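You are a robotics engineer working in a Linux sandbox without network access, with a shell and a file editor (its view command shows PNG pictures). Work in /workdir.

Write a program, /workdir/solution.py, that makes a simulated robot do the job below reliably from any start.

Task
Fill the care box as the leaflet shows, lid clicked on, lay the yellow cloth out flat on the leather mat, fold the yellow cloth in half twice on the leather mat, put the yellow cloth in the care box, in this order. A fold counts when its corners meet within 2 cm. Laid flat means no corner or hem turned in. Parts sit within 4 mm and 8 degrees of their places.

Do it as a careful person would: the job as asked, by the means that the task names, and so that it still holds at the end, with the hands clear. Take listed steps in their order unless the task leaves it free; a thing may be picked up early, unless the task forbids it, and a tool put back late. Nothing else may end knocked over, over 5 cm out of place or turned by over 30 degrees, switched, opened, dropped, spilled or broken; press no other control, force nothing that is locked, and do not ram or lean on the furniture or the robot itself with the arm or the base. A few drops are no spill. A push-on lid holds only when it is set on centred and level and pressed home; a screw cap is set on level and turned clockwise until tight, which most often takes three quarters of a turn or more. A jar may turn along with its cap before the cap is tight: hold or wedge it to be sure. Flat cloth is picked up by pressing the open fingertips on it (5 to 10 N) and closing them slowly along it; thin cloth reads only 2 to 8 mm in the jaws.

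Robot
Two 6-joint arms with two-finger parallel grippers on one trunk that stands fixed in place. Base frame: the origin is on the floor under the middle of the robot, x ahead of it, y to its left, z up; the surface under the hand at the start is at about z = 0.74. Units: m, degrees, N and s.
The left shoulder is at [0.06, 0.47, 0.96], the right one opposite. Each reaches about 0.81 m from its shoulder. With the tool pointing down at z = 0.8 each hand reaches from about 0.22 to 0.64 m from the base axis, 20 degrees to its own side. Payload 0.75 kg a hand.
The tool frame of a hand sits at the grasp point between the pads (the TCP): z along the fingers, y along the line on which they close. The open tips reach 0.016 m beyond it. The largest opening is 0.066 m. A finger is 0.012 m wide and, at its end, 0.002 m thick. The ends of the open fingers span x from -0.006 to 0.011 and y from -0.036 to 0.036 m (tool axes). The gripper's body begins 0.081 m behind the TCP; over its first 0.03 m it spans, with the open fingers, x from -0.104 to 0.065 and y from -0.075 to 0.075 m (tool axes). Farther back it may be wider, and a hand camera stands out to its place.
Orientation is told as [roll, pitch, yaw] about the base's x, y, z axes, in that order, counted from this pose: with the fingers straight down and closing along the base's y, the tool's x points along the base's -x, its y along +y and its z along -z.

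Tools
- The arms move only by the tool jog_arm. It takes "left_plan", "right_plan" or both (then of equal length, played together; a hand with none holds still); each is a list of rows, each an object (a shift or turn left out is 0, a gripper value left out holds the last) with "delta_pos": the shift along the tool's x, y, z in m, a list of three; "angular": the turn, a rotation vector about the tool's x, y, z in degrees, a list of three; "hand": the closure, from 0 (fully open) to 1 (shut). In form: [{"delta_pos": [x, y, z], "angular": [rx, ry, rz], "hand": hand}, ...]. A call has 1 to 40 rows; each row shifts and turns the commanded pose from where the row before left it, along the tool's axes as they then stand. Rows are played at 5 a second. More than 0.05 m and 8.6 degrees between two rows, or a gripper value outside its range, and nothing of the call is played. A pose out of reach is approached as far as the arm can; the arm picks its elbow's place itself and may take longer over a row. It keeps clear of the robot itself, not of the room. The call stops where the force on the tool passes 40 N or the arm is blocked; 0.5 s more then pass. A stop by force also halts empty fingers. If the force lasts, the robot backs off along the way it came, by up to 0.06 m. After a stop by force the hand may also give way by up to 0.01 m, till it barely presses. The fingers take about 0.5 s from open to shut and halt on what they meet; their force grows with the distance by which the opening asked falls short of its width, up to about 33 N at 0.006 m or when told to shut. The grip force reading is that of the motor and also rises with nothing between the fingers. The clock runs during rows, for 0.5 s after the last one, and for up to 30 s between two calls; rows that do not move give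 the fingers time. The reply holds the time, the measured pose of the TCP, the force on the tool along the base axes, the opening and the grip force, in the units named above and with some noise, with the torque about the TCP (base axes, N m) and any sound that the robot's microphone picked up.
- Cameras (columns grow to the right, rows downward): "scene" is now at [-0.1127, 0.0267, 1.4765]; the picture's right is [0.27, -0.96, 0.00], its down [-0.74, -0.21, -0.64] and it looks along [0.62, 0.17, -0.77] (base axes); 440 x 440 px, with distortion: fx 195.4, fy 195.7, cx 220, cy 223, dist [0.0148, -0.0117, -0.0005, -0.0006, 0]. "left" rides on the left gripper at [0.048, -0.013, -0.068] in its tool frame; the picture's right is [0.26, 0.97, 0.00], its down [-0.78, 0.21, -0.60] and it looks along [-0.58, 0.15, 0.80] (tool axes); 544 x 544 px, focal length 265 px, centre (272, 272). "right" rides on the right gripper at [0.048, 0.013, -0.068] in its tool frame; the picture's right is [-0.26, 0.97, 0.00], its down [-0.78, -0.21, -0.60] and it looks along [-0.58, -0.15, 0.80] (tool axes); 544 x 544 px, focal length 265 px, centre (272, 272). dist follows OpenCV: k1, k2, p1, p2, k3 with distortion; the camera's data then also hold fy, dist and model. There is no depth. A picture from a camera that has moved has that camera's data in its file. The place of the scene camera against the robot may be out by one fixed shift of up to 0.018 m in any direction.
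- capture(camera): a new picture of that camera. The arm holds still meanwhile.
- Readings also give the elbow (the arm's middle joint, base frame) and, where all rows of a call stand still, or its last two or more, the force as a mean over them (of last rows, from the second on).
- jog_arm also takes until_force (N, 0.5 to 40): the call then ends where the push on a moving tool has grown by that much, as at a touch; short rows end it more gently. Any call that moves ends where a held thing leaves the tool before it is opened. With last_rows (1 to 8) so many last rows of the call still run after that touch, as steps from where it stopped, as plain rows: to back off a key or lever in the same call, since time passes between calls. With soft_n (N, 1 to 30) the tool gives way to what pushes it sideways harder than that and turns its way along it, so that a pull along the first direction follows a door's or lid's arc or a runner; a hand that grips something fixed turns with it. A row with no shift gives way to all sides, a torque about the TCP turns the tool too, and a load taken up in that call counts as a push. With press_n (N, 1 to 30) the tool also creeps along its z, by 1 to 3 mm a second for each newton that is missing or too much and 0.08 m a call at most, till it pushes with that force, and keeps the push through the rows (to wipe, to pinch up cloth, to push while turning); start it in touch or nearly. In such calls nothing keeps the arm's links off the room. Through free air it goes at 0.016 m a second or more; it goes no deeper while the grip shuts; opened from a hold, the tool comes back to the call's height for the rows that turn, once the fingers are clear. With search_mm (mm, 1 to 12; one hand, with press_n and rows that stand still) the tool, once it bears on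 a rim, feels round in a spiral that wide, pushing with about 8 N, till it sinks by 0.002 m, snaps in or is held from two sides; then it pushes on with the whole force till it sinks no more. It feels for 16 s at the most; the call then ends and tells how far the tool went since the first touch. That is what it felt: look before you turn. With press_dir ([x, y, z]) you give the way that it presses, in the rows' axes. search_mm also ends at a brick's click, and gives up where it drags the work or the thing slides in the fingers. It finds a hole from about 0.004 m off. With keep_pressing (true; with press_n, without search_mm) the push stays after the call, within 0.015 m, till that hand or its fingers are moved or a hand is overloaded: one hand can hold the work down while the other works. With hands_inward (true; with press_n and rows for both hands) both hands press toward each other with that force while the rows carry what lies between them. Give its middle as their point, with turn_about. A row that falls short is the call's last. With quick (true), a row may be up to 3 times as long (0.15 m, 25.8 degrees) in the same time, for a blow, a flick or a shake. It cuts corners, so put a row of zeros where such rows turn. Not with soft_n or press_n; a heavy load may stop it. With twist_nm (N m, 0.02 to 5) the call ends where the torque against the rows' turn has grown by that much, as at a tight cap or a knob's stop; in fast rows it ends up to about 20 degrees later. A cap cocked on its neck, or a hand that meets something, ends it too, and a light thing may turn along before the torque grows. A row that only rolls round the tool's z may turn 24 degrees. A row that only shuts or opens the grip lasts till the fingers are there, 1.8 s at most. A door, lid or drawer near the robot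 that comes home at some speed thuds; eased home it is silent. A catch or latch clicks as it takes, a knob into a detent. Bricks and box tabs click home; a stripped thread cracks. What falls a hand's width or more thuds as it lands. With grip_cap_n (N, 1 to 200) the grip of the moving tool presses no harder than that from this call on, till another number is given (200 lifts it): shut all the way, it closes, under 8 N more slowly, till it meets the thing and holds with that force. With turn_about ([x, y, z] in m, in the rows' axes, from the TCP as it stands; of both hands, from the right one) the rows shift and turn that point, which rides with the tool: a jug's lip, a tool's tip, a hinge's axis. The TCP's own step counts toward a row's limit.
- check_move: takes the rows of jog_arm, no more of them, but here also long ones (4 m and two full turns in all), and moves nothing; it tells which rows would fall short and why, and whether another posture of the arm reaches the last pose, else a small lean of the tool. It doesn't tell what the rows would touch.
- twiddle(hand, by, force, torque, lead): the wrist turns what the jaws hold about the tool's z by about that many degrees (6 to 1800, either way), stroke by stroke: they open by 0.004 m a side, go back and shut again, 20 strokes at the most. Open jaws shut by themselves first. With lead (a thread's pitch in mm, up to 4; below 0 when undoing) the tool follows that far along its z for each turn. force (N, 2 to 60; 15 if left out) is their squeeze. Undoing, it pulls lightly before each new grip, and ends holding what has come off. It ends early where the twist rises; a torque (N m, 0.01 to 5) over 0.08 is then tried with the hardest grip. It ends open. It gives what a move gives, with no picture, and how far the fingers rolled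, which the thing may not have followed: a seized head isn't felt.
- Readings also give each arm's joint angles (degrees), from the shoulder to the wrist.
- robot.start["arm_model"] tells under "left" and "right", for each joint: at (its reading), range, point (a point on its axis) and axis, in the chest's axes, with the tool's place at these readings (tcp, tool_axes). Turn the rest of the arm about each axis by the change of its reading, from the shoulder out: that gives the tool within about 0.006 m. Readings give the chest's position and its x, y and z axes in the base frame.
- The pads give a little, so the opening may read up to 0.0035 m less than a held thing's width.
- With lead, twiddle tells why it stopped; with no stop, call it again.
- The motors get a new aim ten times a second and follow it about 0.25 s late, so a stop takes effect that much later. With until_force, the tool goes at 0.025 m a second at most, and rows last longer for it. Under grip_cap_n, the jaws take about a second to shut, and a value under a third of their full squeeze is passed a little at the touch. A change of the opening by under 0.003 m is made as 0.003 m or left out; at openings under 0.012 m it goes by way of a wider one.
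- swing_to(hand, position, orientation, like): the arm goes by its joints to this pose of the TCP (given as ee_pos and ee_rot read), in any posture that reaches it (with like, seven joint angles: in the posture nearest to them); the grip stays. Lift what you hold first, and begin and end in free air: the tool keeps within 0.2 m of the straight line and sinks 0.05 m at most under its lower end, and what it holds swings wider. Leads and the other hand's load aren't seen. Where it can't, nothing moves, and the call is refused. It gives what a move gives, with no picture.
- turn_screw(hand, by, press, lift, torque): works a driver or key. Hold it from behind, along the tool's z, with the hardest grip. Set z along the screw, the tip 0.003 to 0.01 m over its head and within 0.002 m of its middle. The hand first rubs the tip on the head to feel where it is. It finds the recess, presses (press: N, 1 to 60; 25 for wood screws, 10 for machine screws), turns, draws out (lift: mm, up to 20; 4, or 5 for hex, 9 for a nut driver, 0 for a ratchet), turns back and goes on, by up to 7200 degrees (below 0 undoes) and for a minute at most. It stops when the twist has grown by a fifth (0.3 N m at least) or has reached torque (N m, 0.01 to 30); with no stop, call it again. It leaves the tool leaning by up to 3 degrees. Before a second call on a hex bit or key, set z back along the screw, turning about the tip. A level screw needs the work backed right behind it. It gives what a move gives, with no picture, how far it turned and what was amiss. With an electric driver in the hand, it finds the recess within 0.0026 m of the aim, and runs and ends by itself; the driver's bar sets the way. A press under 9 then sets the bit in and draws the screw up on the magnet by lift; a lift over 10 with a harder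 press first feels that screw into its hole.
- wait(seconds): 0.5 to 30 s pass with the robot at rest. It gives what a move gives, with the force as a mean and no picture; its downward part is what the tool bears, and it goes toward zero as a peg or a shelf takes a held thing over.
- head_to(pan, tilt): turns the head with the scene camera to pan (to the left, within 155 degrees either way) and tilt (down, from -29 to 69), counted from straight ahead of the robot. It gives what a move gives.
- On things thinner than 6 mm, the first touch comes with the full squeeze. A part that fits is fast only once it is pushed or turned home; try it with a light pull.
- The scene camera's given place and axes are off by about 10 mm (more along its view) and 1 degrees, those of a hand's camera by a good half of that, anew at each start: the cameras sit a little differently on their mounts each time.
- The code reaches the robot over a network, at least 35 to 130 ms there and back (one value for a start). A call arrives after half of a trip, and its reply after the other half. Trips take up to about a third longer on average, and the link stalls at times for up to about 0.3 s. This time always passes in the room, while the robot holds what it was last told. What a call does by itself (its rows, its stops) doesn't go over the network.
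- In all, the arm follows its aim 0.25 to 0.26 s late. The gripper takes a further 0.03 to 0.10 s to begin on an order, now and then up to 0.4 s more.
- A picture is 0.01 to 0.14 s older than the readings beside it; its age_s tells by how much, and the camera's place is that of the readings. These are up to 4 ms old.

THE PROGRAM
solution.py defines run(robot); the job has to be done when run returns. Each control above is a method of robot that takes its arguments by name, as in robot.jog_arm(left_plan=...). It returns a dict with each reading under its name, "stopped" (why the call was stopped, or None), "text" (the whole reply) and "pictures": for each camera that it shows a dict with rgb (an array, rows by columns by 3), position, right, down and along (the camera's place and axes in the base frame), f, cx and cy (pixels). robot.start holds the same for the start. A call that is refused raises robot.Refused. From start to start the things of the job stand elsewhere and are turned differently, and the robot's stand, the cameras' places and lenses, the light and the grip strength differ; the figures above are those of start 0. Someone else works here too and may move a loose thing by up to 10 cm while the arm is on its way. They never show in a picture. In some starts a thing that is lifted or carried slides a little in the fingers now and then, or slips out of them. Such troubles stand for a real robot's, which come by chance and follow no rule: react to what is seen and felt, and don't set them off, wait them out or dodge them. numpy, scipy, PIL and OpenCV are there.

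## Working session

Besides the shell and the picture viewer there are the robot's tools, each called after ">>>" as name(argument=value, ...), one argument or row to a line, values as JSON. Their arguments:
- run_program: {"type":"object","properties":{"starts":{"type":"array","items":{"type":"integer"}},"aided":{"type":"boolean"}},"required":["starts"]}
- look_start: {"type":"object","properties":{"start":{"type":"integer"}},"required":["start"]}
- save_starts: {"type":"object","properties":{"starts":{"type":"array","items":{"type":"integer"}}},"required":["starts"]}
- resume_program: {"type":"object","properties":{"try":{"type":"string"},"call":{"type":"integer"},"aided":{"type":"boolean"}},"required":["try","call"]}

Start 0 reads:
time: 0.0
left_ee_pos: [0.3324, 0.2543, 1.0656]
left_ee_rot: [0.6, 0.6, -0.1]
left_wrist_force: [0.1, 0.2, -0.5]
left_ft_torque: [-0.02, -0.01, 0.01]
left_width: 0.066
left_finger_force: 0.1
left_joint angles: [38.5, -1.7, 0.0, 91.0, 0.0, 91.6, 38.3]
left_elbow: [0.099, 0.4389, 1.2618]
right_ee_pos: [0.362, -0.6722, 1.059]
right_ee_rot: [0.8, 1.5, -0.1]
right_wrist_force: [0.1, -0.5, -0.2]
right_ft_torque: [-0.05, -0.01, 0.0]
right_width: 0.066
right_finger_force: 0.0
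right_joint angles: [-33.8, 1.8, 0.0, 88.0, -0.2, 91.9, -33.7]
right_elbow: [0.1178, -0.508, 1.2581]
chest position: [-0.0001, 0.0, 0.9599]
chest axes: [[1.0, 0.0004, 0.0], [-0.0004, 1.0, 0.0], [0.0, 0.0, 1.0]]
head pan, tilt: [15.8, 50.1]
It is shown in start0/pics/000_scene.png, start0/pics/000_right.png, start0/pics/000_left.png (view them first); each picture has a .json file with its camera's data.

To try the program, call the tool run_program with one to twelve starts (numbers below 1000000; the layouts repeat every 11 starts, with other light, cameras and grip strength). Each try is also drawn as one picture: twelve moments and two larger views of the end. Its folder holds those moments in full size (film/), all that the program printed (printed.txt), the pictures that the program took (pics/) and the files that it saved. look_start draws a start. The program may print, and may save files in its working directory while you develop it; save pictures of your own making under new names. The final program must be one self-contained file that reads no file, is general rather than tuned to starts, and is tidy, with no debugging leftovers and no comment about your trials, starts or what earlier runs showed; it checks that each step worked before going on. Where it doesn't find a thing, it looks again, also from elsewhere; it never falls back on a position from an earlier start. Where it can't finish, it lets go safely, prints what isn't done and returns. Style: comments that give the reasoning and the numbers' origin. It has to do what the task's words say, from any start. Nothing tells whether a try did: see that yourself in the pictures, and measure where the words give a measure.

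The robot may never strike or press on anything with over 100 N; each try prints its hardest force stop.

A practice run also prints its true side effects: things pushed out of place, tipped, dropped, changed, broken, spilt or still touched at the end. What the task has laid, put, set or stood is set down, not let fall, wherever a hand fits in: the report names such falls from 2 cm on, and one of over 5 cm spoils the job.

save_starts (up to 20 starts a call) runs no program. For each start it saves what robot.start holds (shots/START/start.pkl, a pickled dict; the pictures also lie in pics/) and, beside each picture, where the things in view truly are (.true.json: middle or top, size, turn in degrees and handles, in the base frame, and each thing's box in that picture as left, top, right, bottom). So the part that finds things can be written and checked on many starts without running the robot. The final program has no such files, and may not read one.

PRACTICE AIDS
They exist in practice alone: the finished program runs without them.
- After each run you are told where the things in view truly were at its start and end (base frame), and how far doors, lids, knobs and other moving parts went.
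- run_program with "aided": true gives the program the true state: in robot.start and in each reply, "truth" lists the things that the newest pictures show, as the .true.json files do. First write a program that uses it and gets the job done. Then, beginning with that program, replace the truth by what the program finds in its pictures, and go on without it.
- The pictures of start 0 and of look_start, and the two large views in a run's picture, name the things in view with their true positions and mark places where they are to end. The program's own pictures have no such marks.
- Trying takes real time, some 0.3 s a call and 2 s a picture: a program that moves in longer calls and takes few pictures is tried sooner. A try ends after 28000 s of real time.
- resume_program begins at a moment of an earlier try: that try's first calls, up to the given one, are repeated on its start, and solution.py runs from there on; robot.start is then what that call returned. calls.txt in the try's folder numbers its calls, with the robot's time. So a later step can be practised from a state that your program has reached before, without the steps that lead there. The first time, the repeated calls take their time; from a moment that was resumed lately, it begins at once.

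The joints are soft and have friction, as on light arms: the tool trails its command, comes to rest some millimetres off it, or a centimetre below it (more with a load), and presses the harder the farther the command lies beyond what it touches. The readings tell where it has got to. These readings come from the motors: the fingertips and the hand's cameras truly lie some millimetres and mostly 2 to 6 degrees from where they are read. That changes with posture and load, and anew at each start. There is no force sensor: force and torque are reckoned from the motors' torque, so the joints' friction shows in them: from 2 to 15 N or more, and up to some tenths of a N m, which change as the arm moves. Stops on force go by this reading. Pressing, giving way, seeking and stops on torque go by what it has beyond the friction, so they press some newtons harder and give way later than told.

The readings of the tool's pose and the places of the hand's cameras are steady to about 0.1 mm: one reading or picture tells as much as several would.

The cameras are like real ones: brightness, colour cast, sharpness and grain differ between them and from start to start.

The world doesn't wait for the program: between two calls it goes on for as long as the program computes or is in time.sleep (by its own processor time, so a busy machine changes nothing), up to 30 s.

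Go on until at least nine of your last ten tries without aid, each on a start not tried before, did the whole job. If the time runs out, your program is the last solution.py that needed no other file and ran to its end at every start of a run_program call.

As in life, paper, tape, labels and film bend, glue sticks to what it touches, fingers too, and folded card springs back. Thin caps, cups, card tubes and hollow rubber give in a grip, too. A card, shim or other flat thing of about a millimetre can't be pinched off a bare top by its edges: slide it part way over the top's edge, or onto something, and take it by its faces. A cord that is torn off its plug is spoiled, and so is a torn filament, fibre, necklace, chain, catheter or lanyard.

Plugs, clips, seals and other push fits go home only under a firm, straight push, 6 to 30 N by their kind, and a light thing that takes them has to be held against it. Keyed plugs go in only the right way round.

```bash
cd /workdir; ls -laR . | head -50; cat start0/pics/*.json; nproc; free -g; python3 -c "import cv2, scipy, numpy; print(cv2.__version__, scipy.__version__, numpy.__version__)"; pip list 2>/dev/null
```

```text
.:
total 16
drwxr-xr-x  4 agent agent 4096 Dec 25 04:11 .
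drwxr-xr-x 22 root  root  4096 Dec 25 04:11 ..
drwxr-xr-x  2 agent agent 4096 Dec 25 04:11 pics
drwxr-xr-x  3 agent agent 4096 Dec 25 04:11 start0

./pics:
total 8
drwxr-xr-x 2 agent agent 4096 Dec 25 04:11 .
drwxr-xr-x 4 agent agent 4096 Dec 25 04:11 ..

./start0:
total 12
drwxr-xr-x 3 agent agent 4096 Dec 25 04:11 .
drwxr-xr-x 4 agent agent 4096 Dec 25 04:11 ..
drwxr-xr-x 2 agent agent 4096 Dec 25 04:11 pics

./start0/pics:
total 1108
drwxr-xr-x 2 agent agent   4096 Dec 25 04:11 .
drwxr-xr-x 3 agent agent   4096 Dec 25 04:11 ..
-rw-r--r-- 1 agent agent    198 Jan  1  1970 000_left.json
-rw-r--r-- 1 agent agent 364147 Jan  1  1970 000_left.png
-rw-r--r-- 1 agent agent    200 Jan  1  1970 000_right.json
-rw-r--r-- 1 agent agent 440407 Jan  1  1970 000_right.png
-rw-r--r-- 1 agent agent    277 Jan  1  1970 000_scene.json
-rw-r--r-- 1 agent agent 306661 Jan  1  1970 000_scene.png
{"position": [0.2844, 0.2407, 1.1341], "right": [-0.2539, 0.9671, 0.0132], "down": [0.7831, 0.1976, 0.5897], "along": [0.5677, 0.1601, -0.8075], "f": 264.7, "cx": 272.0, "cy": 272.0, "age_s": 0.119}{"position": [0.3157, -0.6607, 1.1284], "right": [0.2592, 0.9658, 0.0075], "down": [0.7911, -0.2167, 0.5721], "along": [0.5541, -0.1424, -0.8202], "f": 264.7, "cx": 272.0, "cy": 272.0, "age_s": 0.107}{"position": [-0.1127, 0.0267, 1.4765], "right": [0.2729, -0.9621, 0.0], "down": [-0.7382, -0.2094, -0.6413], "along": [0.6169, 0.175, -0.7673], "f": 195.4, "cx": 220.0, "cy": 223.0, "fy": 195.7, "dist": [0.0148, -0.0117, -0.0005, -0.0006, 0], "model": "radial", "age_s": 0.13}2
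               total        used        free      shared  buff/cache   available
Mem:               3           0           3           0           0           3
Swap:              0           0           0
4.12.0 1.16.1 2.3.5
```

View /workdir/start0/pics/000_scene.png

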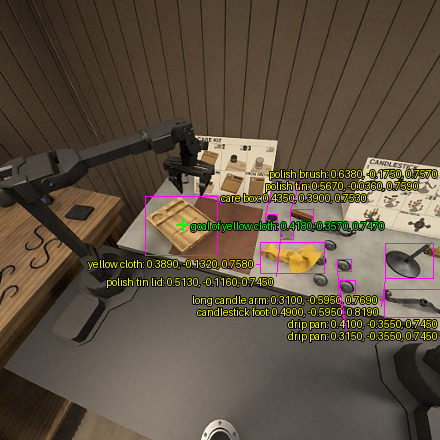

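View /workdir/start0/pics/000_right.png

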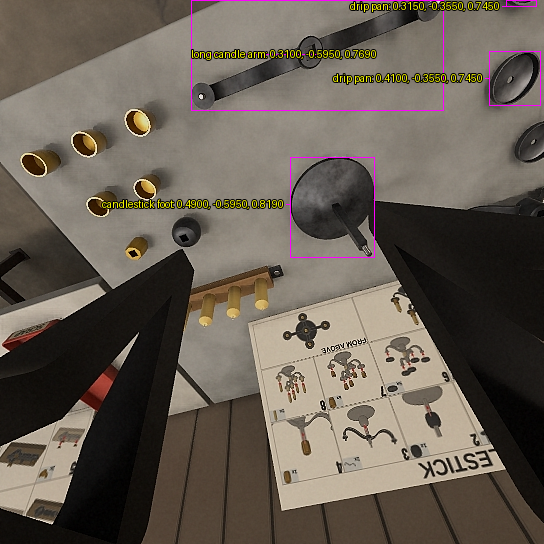

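View /workdir/start0/pics/000_left.png

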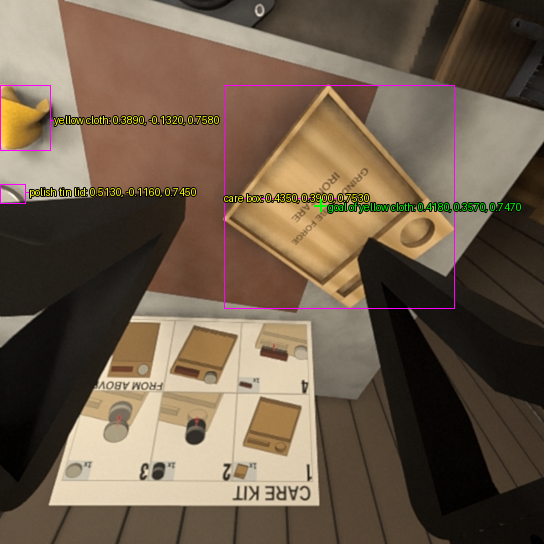

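>>> save_starts(
  starts=[0,1,2,3,4,5,6,7,8,9,10,11,12,13,14,15,16,17,18,19],
)

```text
shots/0: start.pkl, pics/000_scene.true.json, pics/000_right.true.json, pics/000_left.true.json
shots/1: start.pkl, pics/000_scene.true.json, pics/000_right.true.json, pics/000_left.true.json
shots/2: start.pkl, pics/000_scene.true.json, pics/000_right.true.json, pics/000_left.true.json
shots/3: start.pkl, pics/000_scene.true.json, pics/000_right.true.json, pics/000_left.true.json
shots/4: start.pkl, pics/000_scene.true.json, pics/000_right.true.json, pics/000_left.true.json
shots/5: start.pkl, pics/000_scene.true.json, pics/000_right.true.json, pics/000_left.true.json
shots/6: start.pkl, pics/000_scene.true.json, pics/000_right.true.json, pics/000_left.true.json
shots/7: start.pkl, pics/000_scene.true.json, pics/000_right.true.json, pics/000_left.true.json
shots/8: start.pkl, pics/000_scene.true.json, pics/000_right.true.json, pics/000_left.true.json
shots/9: start.pkl, pics/000_scene.true.json, pics/000_right.true.json, pics/000_left.true.json
shots/10: start.pkl, pics/000_scene.true.json, pics/000_right.true.json, pics/000_left.true.json
shots/11: start.pkl, pics/000_scene.true.json, pics/000_right.true.json, pics/000_left.true.json
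shots/12: start.pkl, pics/000_scene.true.json, pics/000_right.true.json, pics/000_left.true.json
shots/13: start.pkl, pics/000_scene.true.json, pics/000_right.true.json, pics/000_left.true.json
shots/14: start.pkl, pics/000_scene.true.json, pics/000_right.true.json, pics/000_left.true.json
shots/15: start.pkl, pics/000_scene.true.json, pics/000_right.true.json, pics/000_left.true.json
shots/16: start.pkl, pics/000_scene.true.json, pics/000_right.true.json, pics/000_left.true.json
shots/17: start.pkl, pics/000_scene.true.json, pics/000_right.true.json, pics/000_left.true.json
shots/18: start.pkl, pics/000_scene.true.json, pics/000_right.true.json, pics/000_left.true.json
shots/19: start.pkl, pics/000_scene.true.json, pics/000_right.true.json, pics/000_left.true.json
```

>>> look_start(
  start=1,
)

```text
time: 0.0
left_ee_pos: [0.3332, 0.2518, 1.0608]
left_ee_rot: [0.4, 0.7, -0.2]
left_wrist_force: [0.8, -0.5, 0.2]
left_ft_torque: [0.01, 0.04, -0.03]
left_width: 0.066
left_finger_force: 0.2
left_joint angles: [38.6, -1.3, 0.0, 91.4, 0.1, 90.7, 38.4]
left_elbow: [0.1009, 0.4369, 1.261]
right_ee_pos: [0.3393, -0.0958, 1.0279]
right_ee_rot: [-0.7, 0.6, 0.2]
right_wrist_force: [-0.2, -0.4, 0.4]
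right_ft_torque: [0.0, 0.03, 0.0]
right_width: 0.066
right_finger_force: 0.2
right_joint angles: [53.3, 22.6, 0.0, 64.8, 0.0, 93.5, 53.0]
right_elbow: [0.1621, -0.3332, 1.214]
chest position: [0.0001, 0.0001, 0.9598]
chest axes: [[1.0, 0.0, 0.0], [0.0, 1.0, 0.0], [0.0, 0.0, 1.0]]
head pan, tilt: [14.7, 51.6]
pictures: runs/002_start1/pics/000_scene.png, runs/002_start1/pics/000_right.png, runs/002_start1/pics/000_left.png
```

```bash
cd /workdir; ls -R shots/0; for f in shots/0/pics/*.true.json; do echo $f; cat $f; echo; done; python3 -c "
import pickle
d=pickle.load(open('shots/0/start.pkl','rb'))
for k,v in d.items():
    if k=='pictures':
        for c,p in v.items():
            print(c,{a:(b if a!='rgb' else b.shape) for a,b in p.items()})
    else: print(k,repr(v))
"
```

```text
shots/0:
pics
start.pkl

shots/0/pics:
000_left.json
000_left.png
000_left.true.json
000_right.json
000_right.png
000_right.true.json
000_scene.json
000_scene.png
000_scene.true.json
shots/0/pics/000_left.true.json
{"time_s": 0.0, "things": [{"name": "care box", "centre": [0.435, 0.39, 0.753], "size": [0.216, 0.29, 0.022], "yaw": -28.0, "tilt": 1, "foot_top_z": [0.74, 0.766], "box": [224, 85, 454, 308]}, {"name": "polish tin", "centre": [0.567, -0.036, 0.759], "size": [0.052, 0.052, 0.038], "yaw": -91.0, "tilt": 0, "foot_top_z": [0.74, 0.778]}, {"name": "polish brush", "centre": [0.638, -0.175, 0.757], "size": [0.106, 0.024, 0.035], "yaw": 77.0, "tilt": 0, "foot_top_z": [0.74, 0.775]}, {"name": "polish tin lid", "centre": [0.513, -0.116, 0.745], "size": [0.057, 0.057, 0.011], "yaw": -83.0, "tilt": 0, "foot_top_z": [0.74, 0.751], "box": [0, 184, 25, 203]}, {"name": "yellow cloth", "centre": [0.389, -0.132, 0.758], "corners": [[0.358, -0.022, 0.741], [0.422, -0.271, 0.763], [0.49, -0.228, 0.741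], [0.369, -0.014, 0.765]], "top_z": 0.792, "own_corners": [[0.358, -0.022, 0.741], [0.364, -0.124, 0.741], [0.49, -0.228, 0.741], [0.319, -0.151, 0.741]], "lies_open": 0.24, "box": [0, 85, 50, 150]}, {"name": "leather mat", "top": [0.455, 0.195, 0.742], "size": [0.36, 0.386], "yaw": -90.0}, {"name": "care box", "top": [0.418, 0.357, 0.747], "size": [0.2, 0.2], "yaw": -28.0}, {"name": "long candle arm", "centre": [0.31, -0.595, 0.769], "size": [0.26, 0.025, 0.057], "yaw": -90.0, "tilt": 0, "foot_top_z": [0.74, 0.797]}, {"name": "candlestick foot", "centre": [0.49, -0.595, 0.819], "size": [0.128, 0.128, 0.158], "yaw": -90.0, "tilt": 0, "foot_top_z": [0.74, 0.897]}, {"name": "drip pan", "centre": [0.41, -0.355, 0.745], "size": [0.052, 0.052, 0.011], "yaw": -90.0, "tilt": 0, "foot_top_z": [0.74, 0.751]}, {"name": "drip pan", "centre": [0.315, -0.355, 0.745], "size": [0.052, 0.052, 0.011], "yaw": -90.0, "tilt": 0, "foot_top_z": [0.74, 0.751]}]}
shots/0/pics/000_right.true.json
{"time_s": 0.0, "things": [{"name": "care box", "centre": [0.435, 0.39, 0.753], "size": [0.216, 0.29, 0.022], "yaw": -28.0, "tilt": 1, "foot_top_z": [0.74, 0.766]}, {"name": "polish tin", "centre": [0.567, -0.036, 0.759], "size": [0.052, 0.052, 0.038], "yaw": -91.0, "tilt": 0, "foot_top_z": [0.74, 0.778]}, {"name": "polish brush", "centre": [0.638, -0.175, 0.757], "size": [0.106, 0.024, 0.035], "yaw": 77.0, "tilt": 0, "foot_top_z": [0.74, 0.775]}, {"name": "polish tin lid", "centre": [0.513, -0.116, 0.745], "size": [0.057, 0.057, 0.011], "yaw": -83.0, "tilt": 0, "foot_top_z": [0.74, 0.751]}, {"name": "yellow cloth", "centre": [0.389, -0.132, 0.758], "corners": [[0.358, -0.022, 0.741], [0.422, -0.271, 0.763], [0.49, -0.228, 0.741], [0.369, -0.014, 0.765]], "top_z": 0.792, "own_corners": [[0.358, -0.022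, 0.741], [0.364, -0.124, 0.741], [0.49, -0.228, 0.741], [0.319, -0.151, 0.741]], "lies_open": 0.24}, {"name": "leather mat", "top": [0.455, 0.195, 0.742], "size": [0.36, 0.386], "yaw": -90.0}, {"name": "care box", "top": [0.418, 0.357, 0.747], "size": [0.2, 0.2], "yaw": -28.0}, {"name": "long candle arm", "centre": [0.31, -0.595, 0.769], "size": [0.26, 0.025, 0.057], "yaw": -90.0, "tilt": 0, "foot_top_z": [0.74, 0.797], "box": [191, 0, 443, 110]}, {"name": "candlestick foot", "centre": [0.49, -0.595, 0.819], "size": [0.128, 0.128, 0.158], "yaw": -90.0, "tilt": 0, "foot_top_z": [0.74, 0.897], "box": [290, 157, 374, 257]}, {"name": "drip pan", "centre": [0.41, -0.355, 0.745], "size": [0.052, 0.052, 0.011], "yaw": -90.0, "tilt": 0, "foot_top_z": [0.74, 0.751], "box": [489, 51, 540, 105]}, {"name": "drip pan", "centre": [0.315, -0.355, 0.745], "size": [0.052, 0.052, 0.011], "yaw": -90.0, "tilt": 0, "foot_top_z": [0.74, 0.751], "box": [506, 0, 536, 6]}]}
shots/0/pics/000_scene.true.json
{"time_s": 0.0, "things": [{"name": "care box", "centre": [0.435, 0.39, 0.753], "size": [0.216, 0.29, 0.022], "yaw": -28.0, "tilt": 1, "foot_top_z": [0.74, 0.766], "box": [145, 196, 217, 255]}, {"name": "polish tin", "centre": [0.567, -0.036, 0.759], "size": [0.052, 0.052, 0.038], "yaw": -91.0, "tilt": 0, "foot_top_z": [0.74, 0.778], "box": [265, 214, 277, 226]}, {"name": "polish brush", "centre": [0.638, -0.175, 0.757], "size": [0.106, 0.024, 0.035], "yaw": 77.0, "tilt": 0, "foot_top_z": [0.74, 0.775], "box": [290, 209, 313, 223]}, {"name": "polish tin lid", "centre": [0.513, -0.116, 0.745], "size": [0.057, 0.057, 0.011], "yaw": -83.0, "tilt": 0, "foot_top_z": [0.74, 0.751], "box": [280, 229, 293, 239]}, {"name": "yellow cloth", "centre": [0.389, -0.132, 0.758], "corners": [[0.358, -0.022, 0.741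], [0.422, -0.271, 0.763], [0.49, -0.228, 0.741], [0.369, -0.014, 0.765]], "top_z": 0.792, "own_corners": [[0.358, -0.022, 0.741], [0.364, -0.124, 0.741], [0.49, -0.228, 0.741], [0.319, -0.151, 0.741]], "lies_open": 0.24, "box": [260, 242, 324, 273]}, {"name": "leather mat", "top": [0.455, 0.195, 0.742], "size": [0.36, 0.386], "yaw": -90.0}, {"name": "care box", "top": [0.418, 0.357, 0.747], "size": [0.2, 0.2], "yaw": -28.0}, {"name": "long candle arm", "centre": [0.31, -0.595, 0.769], "size": [0.26, 0.025, 0.057], "yaw": -90.0, "tilt": 0, "foot_top_z": [0.74, 0.797], "box": [384, 289, 454, 317]}, {"name": "candlestick foot", "centre": [0.49, -0.595, 0.819], "size": [0.128, 0.128, 0.158], "yaw": -90.0, "tilt": 0, "foot_top_z": [0.74, 0.897], "box": [385, 243, 433, 278]}, {"name": "drip pan", "centre": [0.41, -0.355, 0.745], "size": [0.052, 0.052, 0.011], "yaw": -90.0, "tilt": 0, "foot_top_z": [0.74, 0.751], "box": [337, 259, 351, 271]}, {"name": "drip pan", "centre": [0.315, -0.355, 0.745], "size": [0.052, 0.052, 0.011], "yaw": -90.0, "tilt": 0, "foot_top_z": [0.74, 0.751], "box": [338, 280, 355, 293]}]}
stopped None
text 'time: 0.0\nleft_ee_pos: [0.3324, 0.2543, 1.0656]\nleft_ee_rot: [0.6, 0.6, -0.1]\nleft_wrist_force: [0.1, 0.2, -0.5]\nleft_ft_torque: [-0.02, -0.01, 0.01]\nleft_width: 0.066\nleft_finger_force: 0.1\nleft_joint angles: [38.5, -1.7, 0.0, 91.0, 0.0, 91.6, 38.3]\nleft_elbow: [0.099, 0.4389, 1.2618]\nright_ee_pos: [0.362, -0.6722, 1.059]\nright_ee_rot: [0.8, 1.5, -0.1]\nright_wrist_force: [0.1, -0.5, -0.2]\nright_ft_torque: [-0.05, -0.01, 0.0]\nright_width: 0.066\nright_finger_force: 0.0\nright_joint angles: [-33.8, 1.8, 0.0, 88.0, -0.2, 91.9, -33.7]\nright_elbow: [0.1178, -0.508, 1.2581]\nchest position: [-0.0001, 0.0, 0.9599]\nchest axes: [[1.0, 0.0004, 0.0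], [-0.0004, 1.0, 0.0], [0.0, 0.0, 1.0]]\nhead pan, tilt: [15.8, 50.1]'
time 0.0
left_ee_pos [0.3324, 0.2543, 1.0656]
left_ee_rot [0.6, 0.6, -0.1]
left_wrist_force [0.1, 0.2, -0.5]
left_ft_torque [-0.02, -0.01, 0.01]
left_width 0.066
left_finger_force 0.1
left_joint angles [38.5, -1.7, 0.0, 91.0, 0.0, 91.6, 38.3]
left_elbow [0.099, 0.4389, 1.2618]
right_ee_pos [0.362, -0.6722, 1.059]
right_ee_rot [0.8, 1.5, -0.1]
right_wrist_force [0.1, -0.5, -0.2]
right_ft_torque [-0.05, -0.01, 0.0]
right_width 0.066
right_finger_force 0.0
right_joint angles [-33.8, 1.8, 0.0, 88.0, -0.2, 91.9, -33.7]
right_elbow [0.1178, -0.508, 1.2581]
chest position [-0.0001, 0.0, 0.9599]
chest axes [[1.0, 0.0004, 0.0], [-0.0004, 1.0, 0.0], [0.0, 0.0, 1.0]]
head pan, tilt [15.8, 50.1]
scene {'position': array([-0.1127,  0.0267,  1.4765]), 'right': array([ 0.2729, -0.9621,  0.    ]), 'down': array([-0.7382, -0.2094, -0.6413]), 'along': array([ 0.6169,  0.175 , -0.7673]), 'f': 195.4, 'cx': 220.0, 'cy': 223.0, 'fy': 195.7, 'dist': array([ 0.0148, -0.0117, -0.0005, -0.0006,  0.    ]), 'model': 'radial', 'age_s': 0.13, 'rgb': (440, 440, 3)}
right {'position': array([ 0.3157, -0.6607,  1.1284]), 'right': array([0.2592, 0.9658, 0.0075]), 'down': array([ 0.7911, -0.2167,  0.5721]), 'along': array([ 0.5541, -0.1424, -0.8202]), 'f': 264.7, 'cx': 272.0, 'cy': 272.0, 'age_s': 0.107, 'rgb': (544, 544, 3)}
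left {'position': array([0.2844, 0.2407, 1.1341]), 'right': array([-0.2539,  0.9671,  0.0132]), 'down': array([0.7831, 0.1976, 0.5897]), 'along': array([ 0.5677,  0.1601, -0.8075]), 'f': 264.7, 'cx': 272.0, 'cy': 272.0, 'age_s': 0.119, 'rgb': (544, 544, 3)}
arm_model {'left': {'at': [38.45, -1.71, 0.0, 90.96, -0.04, 91.59, 38.32], 'range': [[-175.0, 175.0], [-104.0, 70.0], [0.0, 0.0], [2.0, 178.0], [-175.0, 175.0], [-105.0, 126.0], [-175.0, 175.0]], 'point': [[0.06, 0.47, -0.0481], [0.06, 0.47, 0.0], [0.06, 0.47, 0.0], [0.0996, 0.4385, 0.3016], [0.2562, 0.3142, 0.3043], [0.3345, 0.252, 0.3056], [0.3334, 0.253, 0.2008]], 'axis': [[0.0, 0.0, -1.0], [0.6219, 0.7831, 0.0], [0.0, 0.0, 0.0], [0.6219, 0.7831, 0.0], [-0.783, 0.6218, -0.0131], [0.6219, 0.7831, 0.0007], [0.0111, -0.0097, 0.9999]], 'slides': [False, False, False, False, False, False, False], 'tcp': [0.3324, 0.2539, 0.1058], 'tool_axes': [[-0.9999, 0.0015, 0.0104], [0.0016, 1.0, 0.0097], [-0.0103, 0.0097, -0.9999]]}, 'right': {'at': [-33.77, 1.84, 0.0, 88.01, -0.17, 91.88, -33.66], 'range': [[-175.0, 175.0], [-104.0, 70.0], [0.0, 0.0], [2.0, 178.0], [-175.0, 175.0], [-105.0, 126.0], [-175.0, 175.0]], 'point': [[0.06, -0.47, -0.048], [0.06, -0.47, 0.0], [0.06, -0.47, 0.0], [0.1175, -0.5084, 0.2979], [0.2837, -0.6196, 0.2985], [0.3669, -0.6752, 0.2988], [0.3641, -0.6737, 0.1941]], 'axis': [[0.0, 0.0, 1.0], [0.5558, 0.8313, 0.0], [0.0, 0.0, 0.0], [0.5558, 0.8313, 0.0], [0.8313, -0.5558, 0.0028], [0.5558, 0.8313, -0.003], [-0.0266, 0.0142, -0.9995]], 'slides': [False, False, False, False, False, False, False], 'tcp': [0.3616, -0.6723, 0.0991], 'tool_axes': [[-0.9997, 0.0025, 0.0258], [0.0029, 0.9999, 0.0142], [-0.0258, 0.0142, -0.9996]]}}
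```

```bash
cd /workdir; mkdir -p dev; cat > dev/mont.py <<'E'
import sys, cv2, numpy as np
def mont(files,out,cols=4,size=None,crop=None,labels=None):
    ims=[]
    for i,f in enumerate(files):
        im=cv2.imread(f) if isinstance(f,str) else f
        if crop: im=im[crop[1]:crop[3],crop[0]:crop[2]]
        if size: im=cv2.resize(im,size,interpolation=cv2.INTER_CUBIC if size[0]>im.shape[1] else cv2.INTER_AREA)
        im=im.copy()
        if labels: cv2.putText(im,str(labels[i]),(3,14),0,0.5,(0,255,0),1)
        ims.append(im)
    while len(ims)%cols: ims.append(np.zeros_like(ims[0]))
    cv2.imwrite(out,np.vstack([np.hstack(ims[i:i+cols]) for i in range(0,len(ims),cols)]))
E
python3 -c "
import sys; sys.path.insert(0,'dev')
from mont import *
mont([f'shots/{i}/pics/000_scene.png' for i in range(12)],'dev/m.png',cols=3,crop=(100,110,400,330),size=(600,440),labels=range(12))
mont([f'shots/{i}/pics/000_left.png' for i in range(12)],'dev/m2.png',cols=4,size=(450,450),labels=range(12))
mont([f'shots/{i}/pics/000_right.png' for i in range(12)],'dev/m3.png',cols=4,size=(450,450),labels=range(12))
"
```

```text
(no output)
```

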